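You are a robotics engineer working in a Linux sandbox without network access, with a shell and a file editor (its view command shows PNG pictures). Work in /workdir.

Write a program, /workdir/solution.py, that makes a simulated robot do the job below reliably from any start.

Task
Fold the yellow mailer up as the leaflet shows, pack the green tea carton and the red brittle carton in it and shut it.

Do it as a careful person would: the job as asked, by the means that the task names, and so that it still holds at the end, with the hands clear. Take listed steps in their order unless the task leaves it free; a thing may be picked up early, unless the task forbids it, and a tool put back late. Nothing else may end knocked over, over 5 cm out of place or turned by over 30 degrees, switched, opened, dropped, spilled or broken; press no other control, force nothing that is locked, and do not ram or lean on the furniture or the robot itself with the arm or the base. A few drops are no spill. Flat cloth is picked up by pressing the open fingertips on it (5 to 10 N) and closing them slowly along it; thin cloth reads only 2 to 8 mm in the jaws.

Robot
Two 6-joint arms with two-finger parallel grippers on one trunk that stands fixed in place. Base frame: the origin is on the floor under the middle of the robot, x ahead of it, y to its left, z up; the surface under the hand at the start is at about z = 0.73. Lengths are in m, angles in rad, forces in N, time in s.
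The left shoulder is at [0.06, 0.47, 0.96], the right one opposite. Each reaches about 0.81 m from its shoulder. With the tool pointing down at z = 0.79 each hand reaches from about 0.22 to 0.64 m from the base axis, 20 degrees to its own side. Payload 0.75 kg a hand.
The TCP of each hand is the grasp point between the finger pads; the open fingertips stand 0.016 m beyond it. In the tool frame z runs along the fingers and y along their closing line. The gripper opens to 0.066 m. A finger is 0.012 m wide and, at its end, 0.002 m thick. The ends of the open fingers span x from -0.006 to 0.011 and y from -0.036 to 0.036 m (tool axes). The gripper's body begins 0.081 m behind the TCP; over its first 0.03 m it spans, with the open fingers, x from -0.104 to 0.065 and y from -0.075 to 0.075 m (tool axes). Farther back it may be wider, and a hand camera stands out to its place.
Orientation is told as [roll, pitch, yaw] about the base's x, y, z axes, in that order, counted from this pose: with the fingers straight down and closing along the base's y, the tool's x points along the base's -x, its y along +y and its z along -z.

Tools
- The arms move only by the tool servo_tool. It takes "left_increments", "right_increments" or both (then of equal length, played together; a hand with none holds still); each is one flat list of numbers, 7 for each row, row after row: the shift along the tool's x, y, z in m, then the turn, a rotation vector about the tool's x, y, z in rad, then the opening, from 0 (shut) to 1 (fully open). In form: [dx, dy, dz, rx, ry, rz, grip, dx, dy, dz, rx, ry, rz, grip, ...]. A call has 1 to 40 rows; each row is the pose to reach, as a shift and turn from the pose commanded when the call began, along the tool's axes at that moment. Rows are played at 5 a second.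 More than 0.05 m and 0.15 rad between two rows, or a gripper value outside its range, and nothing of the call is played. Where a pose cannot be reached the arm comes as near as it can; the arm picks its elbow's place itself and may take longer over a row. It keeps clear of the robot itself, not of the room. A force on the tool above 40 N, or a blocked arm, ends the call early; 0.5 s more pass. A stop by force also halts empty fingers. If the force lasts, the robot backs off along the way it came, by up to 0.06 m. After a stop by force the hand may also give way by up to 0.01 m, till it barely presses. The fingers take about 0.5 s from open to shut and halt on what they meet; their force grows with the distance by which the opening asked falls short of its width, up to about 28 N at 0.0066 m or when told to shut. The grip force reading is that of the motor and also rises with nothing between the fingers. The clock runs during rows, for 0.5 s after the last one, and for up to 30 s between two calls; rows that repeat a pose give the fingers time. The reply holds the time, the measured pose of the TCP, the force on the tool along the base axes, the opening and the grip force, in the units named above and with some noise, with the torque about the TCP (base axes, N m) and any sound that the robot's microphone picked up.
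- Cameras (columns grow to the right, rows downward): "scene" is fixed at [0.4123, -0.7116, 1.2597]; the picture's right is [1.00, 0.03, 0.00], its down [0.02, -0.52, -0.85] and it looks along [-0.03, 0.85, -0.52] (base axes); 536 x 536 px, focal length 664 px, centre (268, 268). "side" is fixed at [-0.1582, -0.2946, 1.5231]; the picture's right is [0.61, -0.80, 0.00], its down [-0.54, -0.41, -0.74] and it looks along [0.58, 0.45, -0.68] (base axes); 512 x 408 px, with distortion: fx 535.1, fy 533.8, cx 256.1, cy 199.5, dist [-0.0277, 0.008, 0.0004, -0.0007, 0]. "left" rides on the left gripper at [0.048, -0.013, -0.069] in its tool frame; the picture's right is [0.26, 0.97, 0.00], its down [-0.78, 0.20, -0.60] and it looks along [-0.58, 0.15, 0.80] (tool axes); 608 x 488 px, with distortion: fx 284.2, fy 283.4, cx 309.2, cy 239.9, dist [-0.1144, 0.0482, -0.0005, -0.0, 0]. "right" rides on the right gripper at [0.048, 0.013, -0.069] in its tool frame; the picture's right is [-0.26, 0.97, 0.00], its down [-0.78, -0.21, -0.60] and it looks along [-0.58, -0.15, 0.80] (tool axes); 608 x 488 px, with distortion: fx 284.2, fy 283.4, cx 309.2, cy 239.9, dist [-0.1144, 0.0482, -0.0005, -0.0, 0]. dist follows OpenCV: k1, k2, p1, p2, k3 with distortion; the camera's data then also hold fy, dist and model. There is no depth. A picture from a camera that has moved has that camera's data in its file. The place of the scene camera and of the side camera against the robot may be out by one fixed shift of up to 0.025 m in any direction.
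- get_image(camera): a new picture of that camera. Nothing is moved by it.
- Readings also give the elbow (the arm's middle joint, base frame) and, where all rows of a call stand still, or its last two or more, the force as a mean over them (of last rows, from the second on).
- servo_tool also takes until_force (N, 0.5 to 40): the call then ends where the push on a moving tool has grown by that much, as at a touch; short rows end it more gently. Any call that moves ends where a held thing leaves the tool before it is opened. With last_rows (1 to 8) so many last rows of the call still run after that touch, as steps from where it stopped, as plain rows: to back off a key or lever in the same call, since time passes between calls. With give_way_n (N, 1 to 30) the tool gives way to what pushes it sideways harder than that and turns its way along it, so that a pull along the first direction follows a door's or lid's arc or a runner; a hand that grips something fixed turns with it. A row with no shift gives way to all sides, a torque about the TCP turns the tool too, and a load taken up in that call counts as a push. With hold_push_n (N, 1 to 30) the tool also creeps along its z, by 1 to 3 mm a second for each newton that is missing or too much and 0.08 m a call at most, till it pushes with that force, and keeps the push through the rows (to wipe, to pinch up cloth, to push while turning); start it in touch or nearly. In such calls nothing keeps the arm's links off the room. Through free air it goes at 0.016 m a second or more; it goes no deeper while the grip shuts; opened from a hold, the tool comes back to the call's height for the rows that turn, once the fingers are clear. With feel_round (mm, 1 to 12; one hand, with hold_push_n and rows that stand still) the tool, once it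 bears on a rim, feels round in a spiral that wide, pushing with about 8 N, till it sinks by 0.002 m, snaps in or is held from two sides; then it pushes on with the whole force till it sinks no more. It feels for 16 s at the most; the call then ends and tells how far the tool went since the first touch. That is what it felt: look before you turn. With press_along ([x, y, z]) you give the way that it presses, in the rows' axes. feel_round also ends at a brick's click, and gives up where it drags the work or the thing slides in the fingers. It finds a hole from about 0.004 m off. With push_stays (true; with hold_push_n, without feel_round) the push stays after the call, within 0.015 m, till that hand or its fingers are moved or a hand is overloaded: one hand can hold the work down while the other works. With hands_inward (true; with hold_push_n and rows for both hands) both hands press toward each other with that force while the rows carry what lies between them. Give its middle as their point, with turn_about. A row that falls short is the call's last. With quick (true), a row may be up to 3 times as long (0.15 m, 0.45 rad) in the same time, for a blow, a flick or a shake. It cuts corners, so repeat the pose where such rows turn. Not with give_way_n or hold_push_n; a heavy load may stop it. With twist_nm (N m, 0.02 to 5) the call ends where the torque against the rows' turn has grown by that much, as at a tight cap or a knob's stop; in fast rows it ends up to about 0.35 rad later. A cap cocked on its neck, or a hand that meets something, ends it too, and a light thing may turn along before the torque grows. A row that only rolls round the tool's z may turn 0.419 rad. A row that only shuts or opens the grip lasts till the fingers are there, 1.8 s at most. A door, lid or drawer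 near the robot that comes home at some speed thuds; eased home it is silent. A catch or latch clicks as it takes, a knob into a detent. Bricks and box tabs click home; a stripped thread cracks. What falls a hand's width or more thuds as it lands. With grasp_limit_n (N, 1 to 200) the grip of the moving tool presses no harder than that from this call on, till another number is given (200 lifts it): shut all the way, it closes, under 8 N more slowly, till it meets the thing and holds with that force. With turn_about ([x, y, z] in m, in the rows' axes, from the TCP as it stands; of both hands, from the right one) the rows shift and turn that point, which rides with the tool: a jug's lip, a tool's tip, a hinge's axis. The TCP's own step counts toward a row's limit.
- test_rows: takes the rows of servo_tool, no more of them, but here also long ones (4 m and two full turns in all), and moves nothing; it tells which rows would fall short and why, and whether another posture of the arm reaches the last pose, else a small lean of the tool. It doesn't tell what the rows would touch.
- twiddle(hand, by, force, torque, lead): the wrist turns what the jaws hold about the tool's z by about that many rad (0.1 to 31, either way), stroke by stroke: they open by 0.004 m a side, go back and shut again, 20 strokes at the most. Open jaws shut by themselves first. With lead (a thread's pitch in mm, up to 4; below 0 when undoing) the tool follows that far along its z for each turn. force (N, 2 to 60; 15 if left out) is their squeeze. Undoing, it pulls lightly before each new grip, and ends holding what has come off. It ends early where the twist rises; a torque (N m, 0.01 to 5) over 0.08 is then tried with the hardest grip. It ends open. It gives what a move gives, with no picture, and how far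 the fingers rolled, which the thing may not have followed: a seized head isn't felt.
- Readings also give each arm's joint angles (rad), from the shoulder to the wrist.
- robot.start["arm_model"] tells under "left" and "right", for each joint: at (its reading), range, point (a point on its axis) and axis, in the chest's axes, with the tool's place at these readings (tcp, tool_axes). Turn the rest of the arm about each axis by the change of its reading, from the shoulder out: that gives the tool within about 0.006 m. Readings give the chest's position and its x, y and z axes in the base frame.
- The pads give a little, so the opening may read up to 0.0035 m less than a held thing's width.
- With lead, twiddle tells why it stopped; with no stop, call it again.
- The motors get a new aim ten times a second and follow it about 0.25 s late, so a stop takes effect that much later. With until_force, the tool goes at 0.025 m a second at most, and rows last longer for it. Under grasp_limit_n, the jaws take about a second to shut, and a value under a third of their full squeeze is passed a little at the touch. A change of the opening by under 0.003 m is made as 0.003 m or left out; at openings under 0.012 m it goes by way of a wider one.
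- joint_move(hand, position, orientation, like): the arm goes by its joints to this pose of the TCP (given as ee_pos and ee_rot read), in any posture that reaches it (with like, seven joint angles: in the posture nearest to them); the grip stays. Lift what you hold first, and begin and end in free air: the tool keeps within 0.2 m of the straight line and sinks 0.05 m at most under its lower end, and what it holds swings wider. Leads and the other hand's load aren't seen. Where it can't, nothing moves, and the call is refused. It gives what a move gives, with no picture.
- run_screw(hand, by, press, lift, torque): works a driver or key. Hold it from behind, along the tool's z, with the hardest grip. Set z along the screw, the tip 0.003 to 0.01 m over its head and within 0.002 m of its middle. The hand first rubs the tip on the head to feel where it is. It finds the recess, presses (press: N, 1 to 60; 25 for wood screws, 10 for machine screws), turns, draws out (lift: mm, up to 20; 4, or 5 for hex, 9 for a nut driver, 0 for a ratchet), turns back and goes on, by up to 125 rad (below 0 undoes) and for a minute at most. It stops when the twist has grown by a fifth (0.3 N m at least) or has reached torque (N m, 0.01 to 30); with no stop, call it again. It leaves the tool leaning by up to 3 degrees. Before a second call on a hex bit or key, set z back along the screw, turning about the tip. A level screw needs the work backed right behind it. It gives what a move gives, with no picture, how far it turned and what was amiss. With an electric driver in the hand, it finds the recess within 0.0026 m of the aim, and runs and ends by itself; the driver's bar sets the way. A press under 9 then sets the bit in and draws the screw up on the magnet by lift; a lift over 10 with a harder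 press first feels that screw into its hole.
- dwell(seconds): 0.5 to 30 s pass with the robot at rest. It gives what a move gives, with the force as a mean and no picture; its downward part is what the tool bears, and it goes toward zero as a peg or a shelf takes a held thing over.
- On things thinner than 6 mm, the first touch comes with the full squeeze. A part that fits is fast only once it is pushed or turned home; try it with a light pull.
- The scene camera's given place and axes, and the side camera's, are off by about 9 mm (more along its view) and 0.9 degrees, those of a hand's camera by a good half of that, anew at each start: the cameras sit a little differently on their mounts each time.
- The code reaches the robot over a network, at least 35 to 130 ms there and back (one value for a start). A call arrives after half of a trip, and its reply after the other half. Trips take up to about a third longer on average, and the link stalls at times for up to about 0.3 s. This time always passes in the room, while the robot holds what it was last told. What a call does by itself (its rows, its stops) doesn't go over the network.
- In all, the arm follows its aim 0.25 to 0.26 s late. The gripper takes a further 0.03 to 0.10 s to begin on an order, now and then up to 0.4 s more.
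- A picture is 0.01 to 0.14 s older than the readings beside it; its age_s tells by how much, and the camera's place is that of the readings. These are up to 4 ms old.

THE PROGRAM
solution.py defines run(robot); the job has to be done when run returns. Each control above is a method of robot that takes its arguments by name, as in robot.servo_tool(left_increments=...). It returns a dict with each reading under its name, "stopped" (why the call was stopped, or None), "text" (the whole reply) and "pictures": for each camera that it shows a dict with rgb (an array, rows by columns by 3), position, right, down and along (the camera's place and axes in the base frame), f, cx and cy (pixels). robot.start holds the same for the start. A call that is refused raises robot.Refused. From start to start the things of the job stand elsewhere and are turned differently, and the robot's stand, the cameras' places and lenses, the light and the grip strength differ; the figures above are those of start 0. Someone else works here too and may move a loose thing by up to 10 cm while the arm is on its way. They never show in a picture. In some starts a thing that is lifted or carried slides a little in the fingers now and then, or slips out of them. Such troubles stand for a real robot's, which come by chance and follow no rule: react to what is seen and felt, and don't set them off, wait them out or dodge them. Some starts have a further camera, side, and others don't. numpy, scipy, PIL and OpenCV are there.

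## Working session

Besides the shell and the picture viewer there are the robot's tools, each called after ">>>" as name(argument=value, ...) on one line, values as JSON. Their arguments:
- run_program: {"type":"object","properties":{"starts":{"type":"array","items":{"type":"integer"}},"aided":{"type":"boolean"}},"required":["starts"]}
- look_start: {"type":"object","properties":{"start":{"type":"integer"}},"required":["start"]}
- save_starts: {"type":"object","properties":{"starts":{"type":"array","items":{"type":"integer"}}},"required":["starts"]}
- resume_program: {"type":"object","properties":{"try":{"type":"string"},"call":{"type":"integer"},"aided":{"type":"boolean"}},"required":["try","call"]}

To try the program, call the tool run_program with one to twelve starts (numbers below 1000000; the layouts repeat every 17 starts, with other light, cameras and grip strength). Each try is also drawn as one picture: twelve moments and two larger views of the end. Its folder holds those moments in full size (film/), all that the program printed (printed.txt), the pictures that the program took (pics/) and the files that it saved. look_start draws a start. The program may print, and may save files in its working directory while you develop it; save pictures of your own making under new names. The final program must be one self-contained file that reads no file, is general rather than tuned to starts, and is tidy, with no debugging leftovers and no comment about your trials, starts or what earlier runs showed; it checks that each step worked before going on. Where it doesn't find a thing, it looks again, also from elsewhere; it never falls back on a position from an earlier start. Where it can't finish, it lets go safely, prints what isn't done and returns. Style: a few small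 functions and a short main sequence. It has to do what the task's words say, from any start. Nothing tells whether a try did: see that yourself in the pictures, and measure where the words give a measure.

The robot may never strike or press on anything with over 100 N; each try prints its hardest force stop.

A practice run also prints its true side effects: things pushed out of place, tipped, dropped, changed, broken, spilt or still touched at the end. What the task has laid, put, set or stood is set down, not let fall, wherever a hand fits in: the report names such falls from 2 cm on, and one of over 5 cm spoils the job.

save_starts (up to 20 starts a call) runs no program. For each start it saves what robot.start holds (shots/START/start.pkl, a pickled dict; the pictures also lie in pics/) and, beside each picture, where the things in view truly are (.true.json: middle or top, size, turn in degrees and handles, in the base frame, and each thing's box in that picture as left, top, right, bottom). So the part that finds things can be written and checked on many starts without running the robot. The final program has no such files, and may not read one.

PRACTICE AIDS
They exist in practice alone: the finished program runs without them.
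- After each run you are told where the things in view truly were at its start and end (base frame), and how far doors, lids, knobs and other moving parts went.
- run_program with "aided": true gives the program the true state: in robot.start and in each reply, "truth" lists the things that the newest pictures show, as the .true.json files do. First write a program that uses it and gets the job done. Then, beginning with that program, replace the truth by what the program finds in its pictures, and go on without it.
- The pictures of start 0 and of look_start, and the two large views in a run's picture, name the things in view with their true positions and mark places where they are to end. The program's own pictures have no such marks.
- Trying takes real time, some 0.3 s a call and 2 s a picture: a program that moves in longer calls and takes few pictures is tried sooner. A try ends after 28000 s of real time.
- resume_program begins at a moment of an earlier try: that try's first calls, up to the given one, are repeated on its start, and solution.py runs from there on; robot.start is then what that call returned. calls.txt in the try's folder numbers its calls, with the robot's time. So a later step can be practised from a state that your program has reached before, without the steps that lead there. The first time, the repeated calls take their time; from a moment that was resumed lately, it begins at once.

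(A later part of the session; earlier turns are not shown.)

View /workdir/v/c.png

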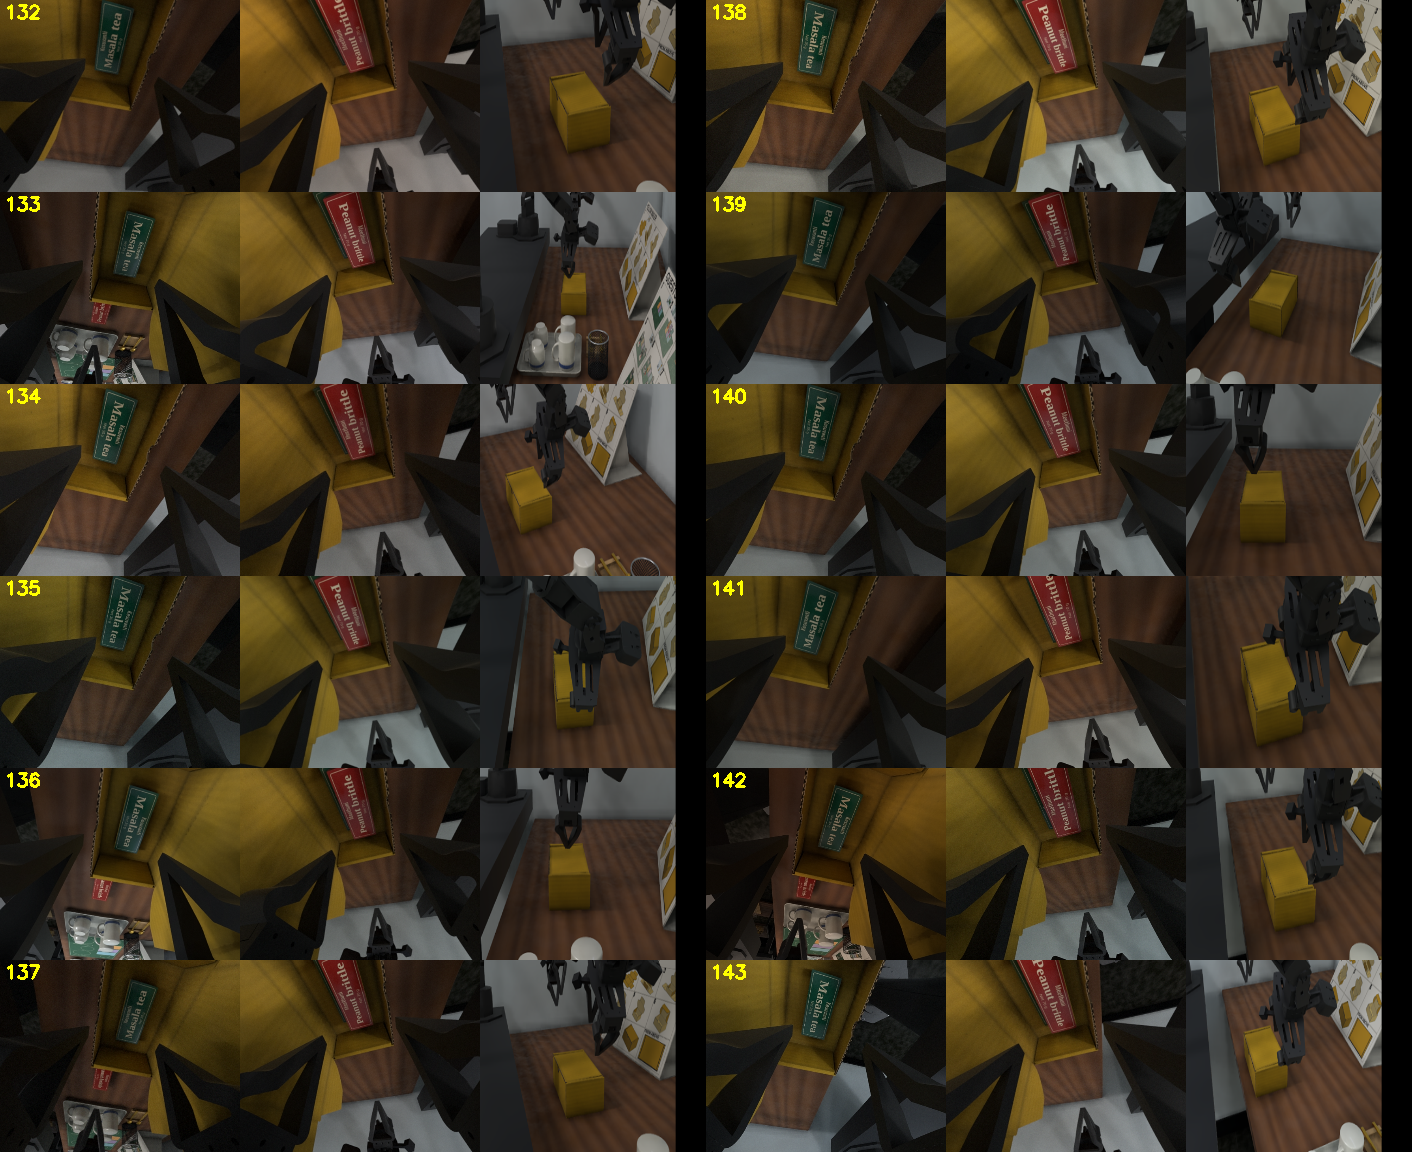

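>>> run_program(starts=[144,145,146,147,148,150,1003,2011,30017,40529,512345,777777])

```text
start 144: the program ran to its end; ended at 692 s after 343 calls; force stops 0; side effects: none; picture: runs/064_start144/film.png
truly, at the start (base frame, m): yellow mailer middle [0.325, 0.131, 0.731], turned -118.0 degrees; green tea carton middle [0.439, 0.43, 0.739], turned 14.0 degrees; yellow mailer inside top [0.329, 0.129, 0.733], turned -118.0 degrees; red brittle carton middle [0.325, -0.198, 0.738], turned 170.0 degrees; yellow mailer right back ear middle [0.35, -0.012, 0.731], turned to 0.0 degrees (shut 90.0, open 0.0); yellow mailer left inner wall middle [0.417, 0.306, 0.731], turned to 0.0 degrees (shut 90.0, open 0.0); yellow mailer left wall top middle [0.4, 0.274, 0.731], turned to 0.0 degrees (shut 90.0, open 0.0); yellow mailer right outer wall middle [0.267, 0.019, 0.731], turned to -0.0 degrees (shut 90.0, open 0.0); yellow mailer left front ear middle [0.301, 0.273, 0.731], turned to -0.0 degrees (shut 90.0, open 0.0); yellow mailer right lid wing middle [0.433, -0.045, 0.731], turned to 0.0 degrees (shut 90.0, open 0.0); yellow mailer right wall top middle [0.25, -0.012, 0.731], turned to 0.0 degrees (shut 90.0, open 0.0); yellow mailer back wall middle [0.404, 0.09, 0.731], turned to -0.0 degrees (shut 90.0, open 0.0); yellow mailer left outer wall middle [0.384, 0.243, 0.731], turned to -0.0 degrees (shut 90.0, open 0.0); yellow mailer right inner wall middle [0.234, -0.044, 0.731], turned to 0.0 degrees (shut 90.0, open 0.0); yellow mailer lid middle [0.482, 0.049, 0.731], turned to -0.0 degrees (shut 90.0, open 0.0); yellow mailer right front ear middle [0.194, 0.07, 0.731], turned to -0.0 degrees (shut 90.0, open 0.0)
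truly, at the end (base frame, m): yellow mailer middle [0.356, 0.021, 0.731], turned -91.0 degrees; yellow mailer right wall top middle [0.355, -0.069, 0.796], turned to 93.2 degrees (shut 90.0, open 0.0); yellow mailer left wall top middle [0.358, 0.111, 0.796], turned to 94.6 degrees (shut 90.0, open 0.0); yellow mailer right outer wall middle [0.354, -0.073, 0.764], turned to 89.6 degrees (shut 90.0, open 0.0); yellow mailer right lid wing middle [0.356, -0.062, 0.77], turned to 89.1 degrees (shut 90.0, open 0.0); yellow mailer left outer wall middle [0.358, 0.114, 0.764], turned to 89.6 degrees (shut 90.0, open 0.0); yellow mailer right inner wall middle [0.355, -0.065, 0.764], turned to 86.1 degrees (shut 90.0, open 0.0); yellow mailer left lid wing middle [0.359, 0.103, 0.77], turned to 89.1 degrees (shut 90.0, open 0.0); yellow mailer left inner wall middle [0.358, 0.107, 0.764], turned to 84.7 degrees (shut 90.0, open 0.0); banded mug middle [0.389, -0.324, 0.77], turned -174.0 degrees; banded cup middle [0.282, -0.324, 0.762], turned -174.0 degrees; yellow mailer lid middle [0.357, 0.021, 0.794], turned to 91.2 degrees (shut 90.0, open 0.0); yellow mailer tuck flap middle [0.302, 0.022, 0.763], turned to 88.4 degrees (shut 90.0, open 0.0); yellow mailer front wall middle [0.299, 0.022, 0.764], turned to 89.2 degrees (shut 90.0, open 0.0); yellow mailer back wall middle [0.412, 0.02, 0.764], turned to 91.2 degrees (shut 90.0, open 0.0); cup tray middle [0.34, -0.37, 0.738], turned -90.0 degrees
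truly, parts that move: yellow mailer right back ear turns from 90 (shut) to 0 (open) degrees: 0 at the start, -10.3 to 156 on the way, 89.5 at the end; yellow mailer left inner wall turns from 90 (shut) to 0 (open) degrees: 0 at the start, 0 to 108.4 on the way, 84.7 at the end; yellow mailer left wall top turns from 90 (shut) to 0 (open) degrees: 0 at the start, 0 to 96 on the way, 94.6 at the end; yellow mailer right outer wall turns from 90 (shut) to 0 (open) degrees: -0 at the start, -0 to 90.4 on the way, 89.6 at the end; yellow mailer left front ear turns from 90 (shut) to 0 (open) degrees: -0 at the start, -39.3 to 150.5 on the way, 89.5 at the end; yellow mailer right lid wing turns from 90 (shut) to 0 (open) degrees: 0 at the start, -19.6 to 97.4 on the way, 89.1 at the end; yellow mailer right wall top turns from 90 (shut) to 0 (open) degrees: 0 at the start, -0.5 to 93.2 on the way, 93.2 at the end; yellow mailer back wall turns from 90 (shut) to 0 (open) degrees: -0 at the start, -0 to 141.2 on the way, 91.2 at the end
The mailer is folded, packed and shut.

start 145: the program ran to its end; ended at 745 s after 381 calls; force stops 0; side effects: none; picture: runs/064_start145/film.png
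truly, at the start (base frame, m): yellow mailer middle [0.336, 0.109, 0.731], turned -79.0 degrees; green tea carton middle [0.443, 0.508, 0.739], turned 117.0 degrees; yellow mailer inside top [0.34, 0.11, 0.733], turned -79.0 degrees; red brittle carton middle [0.402, -0.184, 0.738], turned 43.0 degrees; yellow mailer right outer wall middle [0.361, -0.014, 0.731], turned to -0.0 degrees (shut 90.0, open 0.0); yellow mailer right wall top middle [0.367, -0.049, 0.731], turned to 0.0 degrees (shut 90.0, open 0.0); yellow mailer right front ear middle [0.272, -0.02, 0.731], turned to -0.0 degrees (shut 90.0, open 0.0); yellow mailer right back ear middle [0.444, 0.013, 0.731], turned to 0.0 degrees (shut 90.0, open 0.0); yellow mailer right inner wall middle [0.374, -0.084, 0.731], turned to 0.0 degrees (shut 90.0, open 0.0); yellow mailer front wall middle [0.249, 0.093, 0.731], turned to 0.0 degrees (shut 90.0, open 0.0); yellow mailer back wall middle [0.424, 0.127, 0.731], turned to -0.0 degrees (shut 90.0, open 0.0); yellow mailer right lid wing middle [0.53, 0.039, 0.731], turned to 0.0 degrees (shut 90.0, open 0.0); yellow mailer lid middle [0.51, 0.143, 0.731], turned to -0.0 degrees (shut 90.0, open 0.0); yellow mailer left inner wall middle [0.299, 0.303, 0.731], turned to 0.0 degrees (shut 90.0, open 0.0); yellow mailer left wall top middle [0.305, 0.268, 0.731], turned to 0.0 degrees (shut 90.0, open 0.0); yellow mailer left back ear middle [0.4, 0.239, 0.731], turned to 0.0 degrees (shut 90.0, open 0.0)
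truly, at the end (base frame, m): yellow mailer right wall top middle [0.362, -0.058, 0.796], turned to 93.5 degrees (shut 90.0, open 0.0); yellow mailer left wall top middle [0.359, 0.122, 0.796], turned to 94.7 degrees (shut 90.0, open 0.0); yellow mailer right outer wall middle [0.363, -0.062, 0.764], turned to 89.6 degrees (shut 90.0, open 0.0); yellow mailer right lid wing middle [0.363, -0.051, 0.771], turned to 89.0 degrees (shut 90.0, open 0.0); yellow mailer left outer wall middle [0.359, 0.125, 0.764], turned to 89.6 degrees (shut 90.0, open 0.0); yellow mailer left lid wing middle [0.36, 0.114, 0.771], turned to 89.0 degrees (shut 90.0, open 0.0); yellow mailer right inner wall middle [0.362, -0.055, 0.764], turned to 85.8 degrees (shut 90.0, open 0.0); yellow mailer left inner wall middle [0.359, 0.118, 0.764], turned to 84.7 degrees (shut 90.0, open 0.0); banded mug middle [0.389, -0.324, 0.77], turned -174.0 degrees; banded cup middle [0.282, -0.324, 0.762], turned -174.0 degrees; yellow mailer lid middle [0.361, 0.032, 0.795], turned to 90.0 degrees (shut 90.0, open 0.0); yellow mailer tuck flap middle [0.307, 0.031, 0.765], turned to 89.7 degrees (shut 90.0, open 0.0); yellow mailer front wall middle [0.304, 0.031, 0.764], turned to 89.2 degrees (shut 90.0, open 0.0); yellow mailer back wall middle [0.417, 0.033, 0.764], turned to 91.2 degrees (shut 90.0, open 0.0); brass spoon middle [0.49, -0.32, 0.744], turned -90.0 degrees; cup tray middle [0.34, -0.37, 0.738], turned -90.0 degrees
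truly, parts that move: yellow mailer right outer wall turns from 90 (shut) to 0 (open) degrees: -0 at the start, -0 to 90.4 on the way, 89.6 at the end; yellow mailer right wall top turns from 90 (shut) to 0 (open) degrees: 0 at the start, -0.5 to 93.6 on the way, 93.5 at the end; yellow mailer right front ear turns from 90 (shut) to 0 (open) degrees: -0 at the start, -44.9 to 150 on the way, 89.5 at the end; yellow mailer right back ear turns from 90 (shut) to 0 (open) degrees: 0 at the start, -4.6 to 156.1 on the way, 89.5 at the end; yellow mailer right inner wall turns from 90 (shut) to 0 (open) degrees: 0 at the start, 0 to 109.2 on the way, 85.8 at the end; yellow mailer front wall turns from 90 (shut) to 0 (open) degrees: 0 at the start, 0 to 151.3 on the way, 89.2 at the end; yellow mailer back wall turns from 90 (shut) to 0 (open) degrees: -0 at the start, -0 to 137.9 on the way, 91.2 at the end; yellow mailer right lid wing turns from 90 (shut) to 0 (open) degrees: 0 at the start, -19.3 to 90 on the way, 89 at the end
Trouble: stopped in row 9 (right hand): the held thing left the tool; the commanded pose is now the measured one.
Trouble: the wings are not inside.
The mailer is folded, packed and shut.

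start 146: the program ran to its end; ended at 674 s after 331 calls; force stops 0; side effects: none; picture: runs/064_start146/film.png
truly, at the start (base frame, m): yellow mailer middle [0.296, 0.143, 0.731], turned -65.0 degrees; green tea carton middle [0.415, 0.477, 0.739], turned -19.0 degrees; yellow mailer inside top [0.299, 0.145, 0.733], turned -65.0 degrees; red brittle carton middle [0.532, -0.111, 0.738], turned 18.0 degrees; yellow mailer right wall top middle [0.363, -0.004, 0.731], turned to 0.0 degrees (shut 90.0, open 0.0); yellow mailer right inner wall middle [0.377, -0.036, 0.731], turned to 0.0 degrees (shut 90.0, open 0.0); yellow mailer right outer wall middle [0.348, 0.029, 0.731], turned to -0.0 degrees (shut 90.0, open 0.0); yellow mailer left lid wing middle [0.412, 0.313, 0.731], turned to -0.0 degrees (shut 90.0, open 0.0); yellow mailer right front ear middle [0.264, 0.002, 0.731], turned to -0.0 degrees (shut 90.0, open 0.0); yellow mailer right back ear middle [0.423, 0.075, 0.731], turned to 0.0 degrees (shut 90.0, open 0.0); yellow mailer left back ear middle [0.328, 0.284, 0.731], turned to 0.0 degrees (shut 90.0, open 0.0); yellow mailer lid middle [0.456, 0.217, 0.731], turned to -0.0 degrees (shut 90.0, open 0.0); yellow mailer tuck flap middle [0.532, 0.251, 0.731], turned to -0.0 degrees (shut 90.0, open 0.0); yellow mailer front wall middle [0.215, 0.107, 0.731], turned to 0.0 degrees (shut 90.0, open 0.0); yellow mailer back wall middle [0.377, 0.18, 0.731], turned to -0.0 degrees (shut 90.0, open 0.0); yellow mailer right lid wing middle [0.5, 0.12, 0.731], turned to 0.0 degrees (shut 90.0, open 0.0)
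truly, at the end (base frame, m): yellow mailer right wall top middle [0.367, -0.069, 0.796], turned to 93.7 degrees (shut 90.0, open 0.0); yellow mailer left wall top middle [0.36, 0.111, 0.796], turned to 94.7 degrees (shut 90.0, open 0.0); yellow mailer right outer wall middle [0.368, -0.072, 0.764], turned to 89.6 degrees (shut 90.0, open 0.0); yellow mailer left outer wall middle [0.36, 0.115, 0.764], turned to 89.6 degrees (shut 90.0, open 0.0); yellow mailer right lid wing middle [0.368, -0.061, 0.77], turned to 89.1 degrees (shut 90.0, open 0.0); yellow mailer left lid wing middle [0.361, 0.103, 0.77], turned to 89.1 degrees (shut 90.0, open 0.0); yellow mailer right inner wall middle [0.367, -0.065, 0.764], turned to 85.7 degrees (shut 90.0, open 0.0); yellow mailer left inner wall middle [0.36, 0.107, 0.764], turned to 84.7 degrees (shut 90.0, open 0.0); banded mug middle [0.389, -0.324, 0.77], turned -174.0 degrees; banded cup middle [0.282, -0.324, 0.762], turned -174.0 degrees; yellow mailer lid middle [0.364, 0.021, 0.794], turned to 91.2 degrees (shut 90.0, open 0.0); yellow mailer tuck flap middle [0.31, 0.019, 0.763], turned to 88.4 degrees (shut 90.0, open 0.0); yellow mailer front wall middle [0.307, 0.019, 0.764], turned to 89.2 degrees (shut 90.0, open 0.0); yellow mailer back wall middle [0.419, 0.023, 0.764], turned to 91.2 degrees (shut 90.0, open 0.0); brass spoon middle [0.49, -0.32, 0.744], turned -90.0 degrees; cup tray middle [0.34, -0.37, 0.738], turned -90.0 degrees
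truly, parts that move: yellow mailer right wall top turns from 90 (shut) to 0 (open) degrees: 0 at the start, -0.5 to 93.7 on the way, 93.7 at the end; yellow mailer right inner wall turns from 90 (shut) to 0 (open) degrees: 0 at the start, 0 to 109.3 on the way, 85.7 at the end; yellow mailer right outer wall turns from 90 (shut) to 0 (open) degrees: -0 at the start, -0 to 90.4 on the way, 89.6 at the end; yellow mailer left lid wing turns from 90 (shut) to 0 (open) degrees: -0 at the start, -24.2 to 95.7 on the way, 89.1 at the end; yellow mailer right front ear turns from 90 (shut) to 0 (open) degrees: -0 at the start, -52.3 to 145.9 on the way, 89.5 at the end; yellow mailer right back ear turns from 90 (shut) to 0 (open) degrees: 0 at the start, -3.6 to 157.6 on the way, 89.5 at the end; yellow mailer left back ear turns from 90 (shut) to 0 (open) degrees: 0 at the start, -3.6 to 161.6 on the way, 89.5 at the end; yellow mailer lid turns from 90 (shut) to 0 (open) degrees: -0 at the start, -6.4 to 91.2 on the way, 91.2 at the end
The mailer is folded, packed and shut.

start 147: the program ran to its end; ended at 654 s after 328 calls; force stops 0; side effects: none; picture: runs/064_start147/film.png
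truly, at the start (base frame, m): yellow mailer middle [0.36, 0.16, 0.731], turned -87.0 degrees; green tea carton middle [0.399, 0.466, 0.739], turned -153.0 degrees; yellow mailer inside top [0.364, 0.16, 0.733], turned -87.0 degrees; red brittle carton middle [0.463, -0.096, 0.738], turned 91.0 degrees; yellow mailer left inner wall middle [0.35, 0.357, 0.731], turned to 0.0 degrees (shut 90.0, open 0.0); yellow mailer left wall top middle [0.352, 0.322, 0.731], turned to 0.0 degrees (shut 90.0, open 0.0); yellow mailer left outer wall middle [0.354, 0.286, 0.731], turned to -0.0 degrees (shut 90.0, open 0.0); yellow mailer right front ear middle [0.278, 0.041, 0.731], turned to -0.0 degrees (shut 90.0, open 0.0); yellow mailer left back ear middle [0.442, 0.279, 0.731], turned to 0.0 degrees (shut 90.0, open 0.0); yellow mailer left front ear middle [0.267, 0.27, 0.731], turned to -0.0 degrees (shut 90.0, open 0.0); yellow mailer right wall top middle [0.368, -0.002, 0.731], turned to 0.0 degrees (shut 90.0, open 0.0); yellow mailer right outer wall middle [0.366, 0.034, 0.731], turned to -0.0 degrees (shut 90.0, open 0.0); yellow mailer right inner wall middle [0.37, -0.037, 0.731], turned to 0.0 degrees (shut 90.0, open 0.0); yellow mailer front wall middle [0.271, 0.155, 0.731], turned to 0.0 degrees (shut 90.0, open 0.0); yellow mailer right back ear middle [0.453, 0.049, 0.731], turned to 0.0 degrees (shut 90.0, open 0.0); yellow mailer left lid wing middle [0.531, 0.274, 0.731], turned to -0.0 degrees (shut 90.0, open 0.0)
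truly, at the end (base frame, m): yellow mailer middle [0.368, 0.037, 0.732], turned -87.0 degrees; yellow mailer right wall top middle [0.373, -0.053, 0.796], turned to 93.4 degrees (shut 90.0, open 0.0); yellow mailer left wall top middle [0.363, 0.127, 0.796], turned to 94.8 degrees (shut 90.0, open 0.0); yellow mailer right outer wall middle [0.373, -0.057, 0.764], turned to 89.6 degrees (shut 90.0, open 0.0); yellow mailer right lid wing middle [0.374, -0.045, 0.77], turned to 89.1 degrees (shut 90.0, open 0.0); yellow mailer left outer wall middle [0.362, 0.13, 0.764], turned to 89.6 degrees (shut 90.0, open 0.0); yellow mailer right inner wall middle [0.373, -0.049, 0.764], turned to 85.9 degrees (shut 90.0, open 0.0); yellow mailer left lid wing middle [0.364, 0.119, 0.77], turned to 89.0 degrees (shut 90.0, open 0.0); yellow mailer left inner wall middle [0.363, 0.123, 0.764], turned to 84.5 degrees (shut 90.0, open 0.0); banded mug middle [0.389, -0.325, 0.77], turned -174.0 degrees; yellow mailer lid middle [0.368, 0.037, 0.794], turned to 91.2 degrees (shut 90.0, open 0.0); banded cup middle [0.282, -0.324, 0.762], turned -174.0 degrees; yellow mailer tuck flap middle [0.314, 0.034, 0.763], turned to 88.4 degrees (shut 90.0, open 0.0); yellow mailer front wall middle [0.311, 0.033, 0.764], turned to 89.2 degrees (shut 90.0, open 0.0); yellow mailer back wall middle [0.424, 0.04, 0.764], turned to 91.2 degrees (shut 90.0, open 0.0); brass spoon middle [0.49, -0.32, 0.744], turned -90.0 degrees
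truly, parts that move: yellow mailer left inner wall turns from 90 (shut) to 0 (open) degrees: 0 at the start, 0 to 108.5 on the way, 84.5 at the end; yellow mailer left wall top turns from 90 (shut) to 0 (open) degrees: 0 at the start, 0 to 96 on the way, 94.8 at the end; yellow mailer left outer wall turns from 90 (shut) to 0 (open) degrees: -0 at the start, -0.5 to 90.4 on the way, 89.6 at the end; yellow mailer right front ear turns from 90 (shut) to 0 (open) degrees: -0 at the start, -47.6 to 151.3 on the way, 89.5 at the end; yellow mailer left back ear turns from 90 (shut) to 0 (open) degrees: 0 at the start, -7.8 to 156.5 on the way, 89.5 at the end; yellow mailer left front ear turns from 90 (shut) to 0 (open) degrees: -0 at the start, -47.6 to 149 on the way, 89.5 at the end; yellow mailer right wall top turns from 90 (shut) to 0 (open) degrees: 0 at the start, -0.5 to 93.4 on the way, 93.4 at the end; yellow mailer right outer wall turns from 90 (shut) to 0 (open) degrees: -0 at the start, -0 to 90.4 on the way, 89.6 at the end
The mailer is folded, packed and shut.

start 148: the program ran to its end; ended at 764 s after 412 calls; force stops 0; side effects: none; picture: runs/064_start148/film.png
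truly, at the start (base frame, m): yellow mailer middle [0.421, 0.152, 0.731], turned -57.0 degrees; green tea carton middle [0.372, 0.458, 0.739], turned -3.0 degrees; yellow mailer inside top [0.425, 0.154, 0.733], turned -57.0 degrees; red brittle carton middle [0.379, -0.187, 0.738], turned 64.0 degrees; yellow mailer front wall middle [0.347, 0.104, 0.731], turned to 0.0 degrees (shut 90.0, open 0.0); yellow mailer right front ear middle [0.41, 0.008, 0.731], turned to -0.0 degrees (shut 90.0, open 0.0); yellow mailer left front ear middle [0.285, 0.201, 0.731], turned to -0.0 degrees (shut 90.0, open 0.0); yellow mailer right outer wall middle [0.49, 0.046, 0.731], turned to -0.0 degrees (shut 90.0, open 0.0); yellow mailer right wall top middle [0.509, 0.016, 0.731], turned to 0.0 degrees (shut 90.0, open 0.0); yellow mailer right inner wall middle [0.528, -0.013, 0.731], turned to 0.0 degrees (shut 90.0, open 0.0); yellow mailer left outer wall middle [0.353, 0.258, 0.731], turned to -0.0 degrees (shut 90.0, open 0.0); yellow mailer left inner wall middle [0.314, 0.318, 0.731], turned to 0.0 degrees (shut 90.0, open 0.0); yellow mailer left wall top middle [0.333, 0.288, 0.731], turned to 0.0 degrees (shut 90.0, open 0.0); yellow mailer left back ear middle [0.433, 0.296, 0.731], turned to 0.0 degrees (shut 90.0, open 0.0); yellow mailer back wall middle [0.496, 0.201, 0.731], turned to -0.0 degrees (shut 90.0, open 0.0); yellow mailer right back ear middle [0.557, 0.103, 0.731], turned to 0.0 degrees (shut 90.0, open 0.0)
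truly, at the end (base frame, m): yellow mailer middle [0.363, 0.022, 0.732], turned -89.0 degrees; yellow mailer right wall top middle [0.365, -0.068, 0.796], turned to 93.8 degrees (shut 90.0, open 0.0); yellow mailer left wall top middle [0.362, 0.113, 0.796], turned to 94.9 degrees (shut 90.0, open 0.0); yellow mailer right outer wall middle [0.365, -0.071, 0.764], turned to 89.6 degrees (shut 90.0, open 0.0); yellow mailer left outer wall middle [0.362, 0.116, 0.764], turned to 89.6 degrees (shut 90.0, open 0.0); yellow mailer right lid wing middle [0.366, -0.06, 0.771], turned to 89.0 degrees (shut 90.0, open 0.0); yellow mailer left lid wing middle [0.363, 0.105, 0.771], turned to 89.0 degrees (shut 90.0, open 0.0); yellow mailer right inner wall middle [0.365, -0.064, 0.764], turned to 85.5 degrees (shut 90.0, open 0.0); yellow mailer left inner wall middle [0.362, 0.109, 0.764], turned to 84.5 degrees (shut 90.0, open 0.0); banded cup middle [0.382, -0.324, 0.762], turned -174.0 degrees; yellow mailer lid middle [0.363, 0.022, 0.795], turned to 90.8 degrees (shut 90.0, open 0.0); banded mug middle [0.489, -0.325, 0.77], turned -174.0 degrees; yellow mailer tuck flap middle [0.309, 0.021, 0.764], turned to 88.8 degrees (shut 90.0, open 0.0); yellow mailer front wall middle [0.306, 0.021, 0.764], turned to 89.2 degrees (shut 90.0, open 0.0); yellow mailer back wall middle [0.419, 0.023, 0.764], turned to 91.2 degrees (shut 90.0, open 0.0); cup tray middle [0.44, -0.37, 0.738], turned -90.0 degrees
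truly, parts that move: yellow mailer front wall turns from 90 (shut) to 0 (open) degrees: 0 at the start, -0.1 to 147 on the way, 89.2 at the end; yellow mailer right front ear turns from 90 (shut) to 0 (open) degrees: -0 at the start, -27.9 to 149 on the way, 89.5 at the end; yellow mailer left front ear turns from 90 (shut) to 0 (open) degrees: -0 at the start, -27.9 to 151.9 on the way, 89.5 at the end; yellow mailer right outer wall turns from 90 (shut) to 0 (open) degrees: -0 at the start, -0 to 90.4 on the way, 89.6 at the end; yellow mailer right wall top turns from 90 (shut) to 0 (open) degrees: 0 at the start, -0.5 to 93.9 on the way, 93.8 at the end; yellow mailer right inner wall turns from 90 (shut) to 0 (open) degrees: 0 at the start, 0 to 108.9 on the way, 85.5 at the end; yellow mailer left outer wall turns from 90 (shut) to 0 (open) degrees: -0 at the start, -0.5 to 90.5 on the way, 89.6 at the end; yellow mailer left inner wall turns from 90 (shut) to 0 (open) degrees: 0 at the start, -0.1 to 107.9 on the way, 84.5 at the end
Trouble: a pose is out of reach.
Trouble: the green tea carton is not in the fingers.
The mailer is folded, packed and shut.

start 150: the program ran to its end; ended at 675 s after 343 calls; force stops 0; side effects: none; picture: runs/064_start150/film.png
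truly, at the start (base frame, m): yellow mailer middle [0.247, 0.186, 0.731], turned -84.0 degrees; green tea carton middle [0.479, 0.446, 0.739], turned 92.0 degrees; yellow mailer inside top [0.251, 0.187, 0.733], turned -84.0 degrees; red brittle carton middle [0.436, -0.112, 0.738], turned 25.0 degrees; yellow mailer right wall top middle [0.263, 0.025, 0.731], turned to 0.0 degrees (shut 90.0, open 0.0); yellow mailer right inner wall middle [0.267, -0.01, 0.731], turned to 0.0 degrees (shut 90.0, open 0.0); yellow mailer right outer wall middle [0.26, 0.061, 0.731], turned to -0.0 degrees (shut 90.0, open 0.0); yellow mailer right back ear middle [0.346, 0.08, 0.731], turned to 0.0 degrees (shut 90.0, open 0.0); yellow mailer right front ear middle [0.171, 0.063, 0.731], turned to -0.0 degrees (shut 90.0, open 0.0); yellow mailer right lid wing middle [0.434, 0.098, 0.731], turned to 0.0 degrees (shut 90.0, open 0.0); yellow mailer back wall middle [0.336, 0.195, 0.731], turned to -0.0 degrees (shut 90.0, open 0.0); yellow mailer front wall middle [0.159, 0.178, 0.731], turned to 0.0 degrees (shut 90.0, open 0.0); yellow mailer lid middle [0.423, 0.204, 0.731], turned to -0.0 degrees (shut 90.0, open 0.0); yellow mailer left lid wing middle [0.413, 0.309, 0.731], turned to -0.0 degrees (shut 90.0, open 0.0); yellow mailer left back ear middle [0.323, 0.309, 0.731], turned to 0.0 degrees (shut 90.0, open 0.0); yellow mailer left inner wall middle [0.228, 0.382, 0.731], turned to 0.0 degrees (shut 90.0, open 0.0)
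truly, at the end (base frame, m): yellow mailer middle [0.365, 0.025, 0.732], turned -89.0 degrees; yellow mailer right wall top middle [0.366, -0.066, 0.796], turned to 93.0 degrees (shut 90.0, open 0.0); yellow mailer left wall top middle [0.363, 0.115, 0.796], turned to 94.9 degrees (shut 90.0, open 0.0); banded mug middle [0.339, -0.274, 0.77], turned -174.0 degrees; yellow mailer right outer wall middle [0.366, -0.069, 0.764], turned to 89.6 degrees (shut 90.0, open 0.0); yellow mailer right lid wing middle [0.367, -0.058, 0.77], turned to 89.1 degrees (shut 90.0, open 0.0); yellow mailer left outer wall middle [0.363, 0.118, 0.764], turned to 89.6 degrees (shut 90.0, open 0.0); yellow mailer right inner wall middle [0.366, -0.062, 0.764], turned to 86.4 degrees (shut 90.0, open 0.0); yellow mailer left lid wing middle [0.364, 0.107, 0.77], turned to 89.0 degrees (shut 90.0, open 0.0); yellow mailer left inner wall middle [0.363, 0.111, 0.764], turned to 84.5 degrees (shut 90.0, open 0.0); banded cup middle [0.232, -0.274, 0.762], turned -174.0 degrees; brass spoon middle [0.44, -0.27, 0.744], turned -90.0 degrees; yellow mailer lid middle [0.365, 0.025, 0.794], turned to 91.2 degrees (shut 90.0, open 0.0); spoon rest middle [0.461, -0.271, 0.735], turned -90.0 degrees; brass spoon middle [0.482, -0.27, 0.744], turned -90.0 degrees; banded mug middle [0.339, -0.366, 0.77], turned 177.0 degrees
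truly, parts that move: yellow mailer right wall top turns from 90 (shut) to 0 (open) degrees: 0 at the start, -0.5 to 93 on the way, 93 at the end; yellow mailer right inner wall turns from 90 (shut) to 0 (open) degrees: 0 at the start, 0 to 110.4 on the way, 86.4 at the end; yellow mailer right outer wall turns from 90 (shut) to 0 (open) degrees: -0 at the start, -0 to 90.4 on the way, 89.6 at the end; yellow mailer right back ear turns from 90 (shut) to 0 (open) degrees: 0 at the start, -9.7 to 158.7 on the way, 89.5 at the end; yellow mailer right front ear turns from 90 (shut) to 0 (open) degrees: -0 at the start, -34.8 to 144.8 on the way, 89.5 at the end; yellow mailer right lid wing turns from 90 (shut) to 0 (open) degrees: 0 at the start, -20.2 to 97 on the way, 89.1 at the end; yellow mailer back wall turns from 90 (shut) to 0 (open) degrees: -0 at the start, -0 to 140.9 on the way, 91.2 at the end; yellow mailer front wall turns from 90 (shut) to 0 (open) degrees: 0 at the start, 0 to 148.8 on the way, 89.2 at the end
The mailer is folded, packed and shut.

start 1003: the program ran to its end; ended at 660 s after 337 calls; force stops 0; side effects: none; picture: runs/064_start1003/film.png
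truly, at the start (base frame, m): yellow mailer middle [0.307, 0.149, 0.731], turned -114.0 degrees; green tea carton middle [0.305, 0.492, 0.739], turned 93.0 degrees; yellow mailer inside top [0.31, 0.147, 0.733], turned -114.0 degrees; red brittle carton middle [0.423, -0.198, 0.738], turned 137.0 degrees; yellow mailer right outer wall middle [0.256, 0.034, 0.731], turned to -0.0 degrees (shut 90.0, open 0.0); yellow mailer right wall top middle [0.242, 0.001, 0.731], turned to 0.0 degrees (shut 90.0, open 0.0); yellow mailer right back ear middle [0.341, 0.008, 0.731], turned to 0.0 degrees (shut 90.0, open 0.0); yellow mailer right inner wall middle [0.227, -0.032, 0.731], turned to 0.0 degrees (shut 90.0, open 0.0); yellow mailer right front ear middle [0.18, 0.079, 0.731], turned to -0.0 degrees (shut 90.0, open 0.0); yellow mailer back wall middle [0.388, 0.113, 0.731], turned to -0.0 degrees (shut 90.0, open 0.0); yellow mailer right lid wing middle [0.426, -0.019, 0.731], turned to 0.0 degrees (shut 90.0, open 0.0); yellow mailer front wall middle [0.226, 0.185, 0.731], turned to 0.0 degrees (shut 90.0, open 0.0); yellow mailer lid middle [0.468, 0.078, 0.731], turned to -0.0 degrees (shut 90.0, open 0.0); yellow mailer left back ear middle [0.433, 0.219, 0.731], turned to 0.0 degrees (shut 90.0, open 0.0); yellow mailer left outer wall middle [0.358, 0.264, 0.731], turned to -0.0 degrees (shut 90.0, open 0.0); yellow mailer left inner wall middle [0.386, 0.329, 0.731], turned to 0.0 degrees (shut 90.0, open 0.0)
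truly, at the end (base frame, m): yellow mailer middle [0.363, 0.031, 0.731], turned -90.0 degrees; yellow mailer right wall top middle [0.363, -0.059, 0.796], turned to 93.4 degrees (shut 90.0, open 0.0); yellow mailer left wall top middle [0.363, 0.121, 0.796], turned to 94.2 degrees (shut 90.0, open 0.0); yellow mailer right outer wall middle [0.363, -0.063, 0.764], turned to 89.6 degrees (shut 90.0, open 0.0); yellow mailer left outer wall middle [0.363, 0.124, 0.764], turned to 89.6 degrees (shut 90.0, open 0.0); yellow mailer right lid wing middle [0.364, -0.051, 0.771], turned to 89.0 degrees (shut 90.0, open 0.0); yellow mailer left lid wing middle [0.363, 0.113, 0.771], turned to 89.0 degrees (shut 90.0, open 0.0); yellow mailer right inner wall middle [0.363, -0.055, 0.764], turned to 86.0 degrees (shut 90.0, open 0.0); yellow mailer left inner wall middle [0.363, 0.117, 0.764], turned to 85.1 degrees (shut 90.0, open 0.0); banded mug middle [0.389, -0.324, 0.77], turned -174.0 degrees; banded cup middle [0.282, -0.324, 0.762], turned -174.0 degrees; yellow mailer lid middle [0.363, 0.031, 0.795], turned to 90.5 degrees (shut 90.0, open 0.0); yellow mailer tuck flap middle [0.309, 0.031, 0.764], turned to 89.2 degrees (shut 90.0, open 0.0); yellow mailer front wall middle [0.306, 0.031, 0.764], turned to 89.2 degrees (shut 90.0, open 0.0); yellow mailer back wall middle [0.419, 0.031, 0.764], turned to 91.2 degrees (shut 90.0, open 0.0); brass spoon middle [0.49, -0.32, 0.744], turned -90.0 degrees
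truly, parts that move: yellow mailer right outer wall turns from 90 (shut) to 0 (open) degrees: -0 at the start, -0 to 90.4 on the way, 89.6 at the end; yellow mailer right wall top turns from 90 (shut) to 0 (open) degrees: 0 at the start, -0.5 to 93.4 on the way, 93.4 at the end; yellow mailer right back ear turns from 90 (shut) to 0 (open) degrees: 0 at the start, -9.5 to 156.9 on the way, 89.5 at the end; yellow mailer right inner wall turns from 90 (shut) to 0 (open) degrees: 0 at the start, 0 to 109.6 on the way, 86 at the end; yellow mailer right front ear turns from 90 (shut) to 0 (open) degrees: -0 at the start, -35.1 to 147.2 on the way, 89.5 at the end; yellow mailer back wall turns from 90 (shut) to 0 (open) degrees: -0 at the start, -0 to 140.8 on the way, 91.2 at the end; yellow mailer right lid wing turns from 90 (shut) to 0 (open) degrees: 0 at the start, -19.3 to 93.3 on the way, 89 at the end; yellow mailer front wall turns from 90 (shut) to 0 (open) degrees: 0 at the start, 0 to 148.8 on the way, 89.2 at the end
The mailer is folded, packed and shut.

start 2011: the program ran to its end; ended at 701 s after 366 calls; force stops 0; side effects: none; picture: runs/064_start2011/film.png
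truly, at the start (base frame, m): yellow mailer middle [0.274, 0.15, 0.731], turned -122.0 degrees; green tea carton middle [0.24, 0.523, 0.739], turned 169.0 degrees; yellow mailer inside top [0.278, 0.148, 0.733], turned -122.0 degrees; red brittle carton middle [0.3, -0.122, 0.738], turned 178.0 degrees; yellow mailer right back ear middle [0.287, 0.006, 0.731], turned to 0.0 degrees (shut 90.0, open 0.0); yellow mailer right outer wall middle [0.207, 0.043, 0.731], turned to -0.0 degrees (shut 90.0, open 0.0); yellow mailer right lid wing middle [0.368, -0.034, 0.731], turned to 0.0 degrees (shut 90.0, open 0.0); yellow mailer right wall top middle [0.188, 0.013, 0.731], turned to 0.0 degrees (shut 90.0, open 0.0); yellow mailer back wall middle [0.35, 0.102, 0.731], turned to -0.0 degrees (shut 90.0, open 0.0); yellow mailer right inner wall middle [0.17, -0.017, 0.731], turned to 0.0 degrees (shut 90.0, open 0.0); yellow mailer lid middle [0.424, 0.056, 0.731], turned to -0.0 degrees (shut 90.0, open 0.0); yellow mailer right front ear middle [0.139, 0.099, 0.731], turned to -0.0 degrees (shut 90.0, open 0.0); yellow mailer front wall middle [0.199, 0.197, 0.731], turned to 0.0 degrees (shut 90.0, open 0.0); yellow mailer tuck flap middle [0.495, 0.012, 0.731], turned to -0.0 degrees (shut 90.0, open 0.0); yellow mailer left inner wall middle [0.379, 0.317, 0.731], turned to 0.0 degrees (shut 90.0, open 0.0); yellow mailer left back ear middle [0.41, 0.201, 0.731], turned to 0.0 degrees (shut 90.0, open 0.0)
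truly, at the end (base frame, m): yellow mailer right wall top middle [0.365, -0.062, 0.796], turned to 93.9 degrees (shut 90.0, open 0.0); yellow mailer left wall top middle [0.363, 0.118, 0.796], turned to 94.8 degrees (shut 90.0, open 0.0); banded mug middle [0.339, -0.274, 0.77], turned -174.0 degrees; yellow mailer right outer wall middle [0.366, -0.066, 0.764], turned to 89.6 degrees (shut 90.0, open 0.0); yellow mailer left outer wall middle [0.363, 0.121, 0.764], turned to 89.6 degrees (shut 90.0, open 0.0); yellow mailer right lid wing middle [0.366, -0.055, 0.77], turned to 89.1 degrees (shut 90.0, open 0.0); yellow mailer left lid wing middle [0.365, 0.11, 0.77], turned to 89.0 degrees (shut 90.0, open 0.0); yellow mailer right inner wall middle [0.365, -0.059, 0.764], turned to 85.4 degrees (shut 90.0, open 0.0); yellow mailer left inner wall middle [0.363, 0.114, 0.764], turned to 84.6 degrees (shut 90.0, open 0.0); banded cup middle [0.232, -0.274, 0.762], turned -174.0 degrees; brass spoon middle [0.44, -0.27, 0.744], turned -90.0 degrees; yellow mailer lid middle [0.365, 0.028, 0.794], turned to 91.2 degrees (shut 90.0, open 0.0); spoon rest middle [0.461, -0.271, 0.735], turned -90.0 degrees; brass spoon middle [0.482, -0.27, 0.744], turned -90.0 degrees; banded mug middle [0.339, -0.366, 0.77], turned 177.0 degrees; cup tray middle [0.29, -0.32, 0.738], turned -90.0 degrees
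truly, parts that move: yellow mailer right back ear turns from 90 (shut) to 0 (open) degrees: 0 at the start, -10 to 155.5 on the way, 89.5 at the end; yellow mailer right outer wall turns from 90 (shut) to 0 (open) degrees: -0 at the start, -0 to 90.4 on the way, 89.6 at the end; yellow mailer right lid wing turns from 90 (shut) to 0 (open) degrees: 0 at the start, -18.5 to 98.7 on the way, 89.1 at the end; yellow mailer right wall top turns from 90 (shut) to 0 (open) degrees: 0 at the start, -0.5 to 94 on the way, 93.9 at the end; yellow mailer back wall turns from 90 (shut) to 0 (open) degrees: -0 at the start, -0 to 141 on the way, 91.2 at the end; yellow mailer right inner wall turns from 90 (shut) to 0 (open) degrees: 0 at the start, 0 to 107.3 on the way, 85.4 at the end; yellow mailer lid turns from 90 (shut) to 0 (open) degrees: -0 at the start, -6.5 to 91.2 on the way, 91.2 at the end; yellow mailer right front ear turns from 90 (shut) to 0 (open) degrees: -0 at the start, -32.4 to 148.2 on the way, 89.5 at the end
The mailer is folded, packed and shut.

start 30017: the program ran to its end; ended at 748 s after 404 calls; force stops 0; side effects: none; picture: runs/064_start30017/film.png
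truly, at the start (base frame, m): yellow mailer middle [0.421, 0.152, 0.731], turned -57.0 degrees; green tea carton middle [0.372, 0.458, 0.739], turned -3.0 degrees; yellow mailer inside top [0.425, 0.154, 0.733], turned -57.0 degrees; red brittle carton middle [0.379, -0.187, 0.738], turned 64.0 degrees; yellow mailer left wall top middle [0.333, 0.288, 0.731], turned to 0.0 degrees (shut 90.0, open 0.0); yellow mailer left inner wall middle [0.314, 0.318, 0.731], turned to 0.0 degrees (shut 90.0, open 0.0); yellow mailer left outer wall middle [0.353, 0.258, 0.731], turned to -0.0 degrees (shut 90.0, open 0.0); yellow mailer left back ear middle [0.433, 0.296, 0.731], turned to 0.0 degrees (shut 90.0, open 0.0); yellow mailer right front ear middle [0.41, 0.008, 0.731], turned to -0.0 degrees (shut 90.0, open 0.0); yellow mailer front wall middle [0.347, 0.104, 0.731], turned to 0.0 degrees (shut 90.0, open 0.0); yellow mailer left front ear middle [0.285, 0.201, 0.731], turned to -0.0 degrees (shut 90.0, open 0.0); yellow mailer left lid wing middle [0.512, 0.337, 0.731], turned to -0.0 degrees (shut 90.0, open 0.0); yellow mailer back wall middle [0.496, 0.201, 0.731], turned to -0.0 degrees (shut 90.0, open 0.0); yellow mailer right outer wall middle [0.49, 0.046, 0.731], turned to -0.0 degrees (shut 90.0, open 0.0); yellow mailer right wall top middle [0.509, 0.016, 0.731], turned to 0.0 degrees (shut 90.0, open 0.0); yellow mailer lid middle [0.57, 0.248, 0.731], turned to -0.0 degrees (shut 90.0, open 0.0)
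truly, at the end (base frame, m): yellow mailer middle [0.36, 0.026, 0.732], turned -90.0 degrees; yellow mailer right wall top middle [0.36, -0.065, 0.796], turned to 93.8 degrees (shut 90.0, open 0.0); yellow mailer left wall top middle [0.359, 0.116, 0.796], turned to 94.8 degrees (shut 90.0, open 0.0); yellow mailer right outer wall middle [0.36, -0.068, 0.764], turned to 89.6 degrees (shut 90.0, open 0.0); yellow mailer left outer wall middle [0.359, 0.119, 0.764], turned to 89.6 degrees (shut 90.0, open 0.0); yellow mailer right lid wing middle [0.361, -0.057, 0.77], turned to 89.0 degrees (shut 90.0, open 0.0); yellow mailer left lid wing middle [0.36, 0.108, 0.771], turned to 89.0 degrees (shut 90.0, open 0.0); yellow mailer right inner wall middle [0.36, -0.061, 0.764], turned to 85.5 degrees (shut 90.0, open 0.0); yellow mailer left inner wall middle [0.359, 0.112, 0.764], turned to 84.6 degrees (shut 90.0, open 0.0); banded cup middle [0.382, -0.324, 0.762], turned -174.0 degrees; yellow mailer lid middle [0.36, 0.026, 0.794], turned to 90.9 degrees (shut 90.0, open 0.0); banded mug middle [0.489, -0.325, 0.77], turned -174.0 degrees; yellow mailer tuck flap middle [0.306, 0.025, 0.763], turned to 88.7 degrees (shut 90.0, open 0.0); yellow mailer front wall middle [0.303, 0.025, 0.764], turned to 89.2 degrees (shut 90.0, open 0.0); yellow mailer back wall middle [0.415, 0.026, 0.764], turned to 91.1 degrees (shut 90.0, open 0.0); cup tray middle [0.44, -0.37, 0.738], turned -90.0 degrees
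truly, parts that move: yellow mailer left wall top turns from 90 (shut) to 0 (open) degrees: 0 at the start, 0 to 96 on the way, 94.8 at the end; yellow mailer left inner wall turns from 90 (shut) to 0 (open) degrees: 0 at the start, 0 to 109.6 on the way, 84.6 at the end; yellow mailer left outer wall turns from 90 (shut) to 0 (open) degrees: -0 at the start, -0 to 90.4 on the way, 89.6 at the end; yellow mailer left back ear turns from 90 (shut) to 0 (open) degrees: 0 at the start, -9 to 156.7 on the way, 89.5 at the end; yellow mailer right front ear turns from 90 (shut) to 0 (open) degrees: -0 at the start, -29.3 to 147.6 on the way, 89.5 at the end; yellow mailer front wall turns from 90 (shut) to 0 (open) degrees: 0 at the start, -0.1 to 147.5 on the way, 89.2 at the end; yellow mailer left front ear turns from 90 (shut) to 0 (open) degrees: -0 at the start, -29.3 to 152.1 on the way, 89.5 at the end; yellow mailer left lid wing turns from 90 (shut) to 0 (open) degrees: -0 at the start, -24.6 to 95.2 on the way, 89 at the end
Trouble: the wing does not come off the table.
The mailer is folded, packed and shut.

start 40529: the program ran to its end; ended at 865 s after 462 calls; force stops 0; side effects: none; picture: runs/064_start40529/film.png
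truly, at the start (base frame, m): yellow mailer middle [0.33, 0.088, 0.731], turned -81.0 degrees; green tea carton middle [0.539, 0.328, 0.739], turned 161.0 degrees; yellow mailer inside top [0.334, 0.088, 0.733], turned -81.0 degrees; red brittle carton middle [0.558, -0.118, 0.738], turned 147.0 degrees; yellow mailer right outer wall middle [0.35, -0.037, 0.731], turned to -0.0 degrees (shut 90.0, open 0.0); yellow mailer left lid wing middle [0.488, 0.22, 0.731], turned to -0.0 degrees (shut 90.0, open 0.0); yellow mailer right wall top middle [0.356, -0.072, 0.731], turned to 0.0 degrees (shut 90.0, open 0.0); yellow mailer right inner wall middle [0.361, -0.107, 0.731], turned to 0.0 degrees (shut 90.0, open 0.0); yellow mailer left back ear middle [0.399, 0.215, 0.731], turned to 0.0 degrees (shut 90.0, open 0.0); yellow mailer right back ear middle [0.435, -0.012, 0.731], turned to 0.0 degrees (shut 90.0, open 0.0); yellow mailer right front ear middle [0.262, -0.04, 0.731], turned to -0.0 degrees (shut 90.0, open 0.0); yellow mailer left inner wall middle [0.299, 0.282, 0.731], turned to 0.0 degrees (shut 90.0, open 0.0); yellow mailer left wall top middle [0.305, 0.248, 0.731], turned to 0.0 degrees (shut 90.0, open 0.0); yellow mailer left outer wall middle [0.31, 0.212, 0.731], turned to -0.0 degrees (shut 90.0, open 0.0); yellow mailer front wall middle [0.243, 0.074, 0.731], turned to 0.0 degrees (shut 90.0, open 0.0); yellow mailer back wall middle [0.418, 0.102, 0.731], turned to -0.0 degrees (shut 90.0, open 0.0)
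truly, at the end (base frame, m): yellow mailer middle [0.373, 0.03, 0.732], turned -90.0 degrees; yellow mailer inside top [0.377, 0.03, 0.733], turned -90.0 degrees; red brittle carton middle [0.359, 0.036, 0.761], turned 89.0 degrees; yellow mailer right wall top middle [0.373, -0.06, 0.796], turned to 93.3 degrees (shut 90.0, open 0.0); yellow mailer left wall top middle [0.373, 0.12, 0.796], turned to 94.9 degrees (shut 90.0, open 0.0); yellow mailer right outer wall middle [0.373, -0.064, 0.764], turned to 89.6 degrees (shut 90.0, open 0.0); yellow mailer right lid wing middle [0.374, -0.052, 0.77], turned to 89.1 degrees (shut 90.0, open 0.0); yellow mailer left outer wall middle [0.373, 0.123, 0.764], turned to 89.6 degrees (shut 90.0, open 0.0); yellow mailer right front ear middle [0.341, -0.06, 0.763], turned to 89.5 degrees (shut 90.0, open 0.0); yellow mailer right inner wall middle [0.373, -0.056, 0.764], turned to 86.1 degrees (shut 90.0, open 0.0); yellow mailer left lid wing middle [0.374, 0.112, 0.77], turned to 89.0 degrees (shut 90.0, open 0.0); yellow mailer left inner wall middle [0.373, 0.116, 0.764], turned to 84.5 degrees (shut 90.0, open 0.0); yellow mailer left front ear middle [0.341, 0.12, 0.763], turned to 89.5 degrees (shut 90.0, open 0.0); yellow mailer right back ear middle [0.404, -0.06, 0.762], turned to 89.5 degrees (shut 90.0, open 0.0); yellow mailer left back ear middle [0.404, 0.12, 0.762], turned to 89.5 degrees (shut 90.0, open 0.0); banded mug middle [0.389, -0.325, 0.77], turned -174.0 degrees
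truly, parts that move: yellow mailer right outer wall turns from 90 (shut) to 0 (open) degrees: -0 at the start, -0 to 90.4 on the way, 89.6 at the end; yellow mailer left lid wing turns from 90 (shut) to 0 (open) degrees: -0 at the start, -24.3 to 95 on the way, 89 at the end; yellow mailer right wall top turns from 90 (shut) to 0 (open) degrees: 0 at the start, -0.5 to 93.3 on the way, 93.3 at the end; yellow mailer right inner wall turns from 90 (shut) to 0 (open) degrees: 0 at the start, 0 to 110.4 on the way, 86.1 at the end; yellow mailer left back ear turns from 90 (shut) to 0 (open) degrees: 0 at the start, -2.8 to 158.5 on the way, 89.5 at the end; yellow mailer right back ear turns from 90 (shut) to 0 (open) degrees: 0 at the start, -2.8 to 159.3 on the way, 89.5 at the end; yellow mailer right front ear turns from 90 (shut) to 0 (open) degrees: -0 at the start, -32.3 to 148.7 on the way, 89.5 at the end; yellow mailer left inner wall turns from 90 (shut) to 0 (open) degrees: 0 at the start, 0 to 102.2 on the way, 84.5 at the end
Trouble: stopped in row 7 (right hand): the held thing left the tool; the commanded pose is now the measured one.
Trouble: the red brittle carton is not in the fingers.
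Trouble: stopped in row 13 (right hand): the held thing left the tool; the commanded pose is now the measured one.
Trouble: stopped in row 6 (right hand): the held thing left the tool; the commanded pose is now the measured one.
The mailer is folded, packed and shut.

start 512345: the program ran to its end; ended at 657 s after 331 calls; force stops 0; side effects: none; picture: runs/064_start512345/film.png
truly, at the start (base frame, m): yellow mailer middle [0.319, 0.116, 0.731], turned -104.0 degrees; green tea carton middle [0.356, 0.515, 0.739], turned 146.0 degrees; yellow mailer inside top [0.323, 0.115, 0.733], turned -104.0 degrees; red brittle carton middle [0.37, -0.18, 0.738], turned -123.0 degrees; yellow mailer right outer wall middle [0.288, -0.006, 0.731], turned to -0.0 degrees (shut 90.0, open 0.0); yellow mailer right wall top middle [0.279, -0.041, 0.731], turned to 0.0 degrees (shut 90.0, open 0.0); yellow mailer right inner wall middle [0.27, -0.075, 0.731], turned to 0.0 degrees (shut 90.0, open 0.0); yellow mailer right front ear middle [0.205, 0.026, 0.731], turned to -0.0 degrees (shut 90.0, open 0.0); yellow mailer right back ear middle [0.375, -0.017, 0.731], turned to 0.0 degrees (shut 90.0, open 0.0); yellow mailer front wall middle [0.233, 0.138, 0.731], turned to 0.0 degrees (shut 90.0, open 0.0); yellow mailer back wall middle [0.405, 0.094, 0.731], turned to -0.0 degrees (shut 90.0, open 0.0); yellow mailer right lid wing middle [0.464, -0.031, 0.731], turned to 0.0 degrees (shut 90.0, open 0.0); yellow mailer lid middle [0.49, 0.072, 0.731], turned to -0.0 degrees (shut 90.0, open 0.0); yellow mailer left outer wall middle [0.35, 0.238, 0.731], turned to -0.0 degrees (shut 90.0, open 0.0); yellow mailer left inner wall middle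 [0.368, 0.307, 0.731], turned to 0.0 degrees (shut 90.0, open 0.0); yellow mailer left front ear middle [0.263, 0.249, 0.731], turned to -0.0 degrees (shut 90.0, open 0.0)
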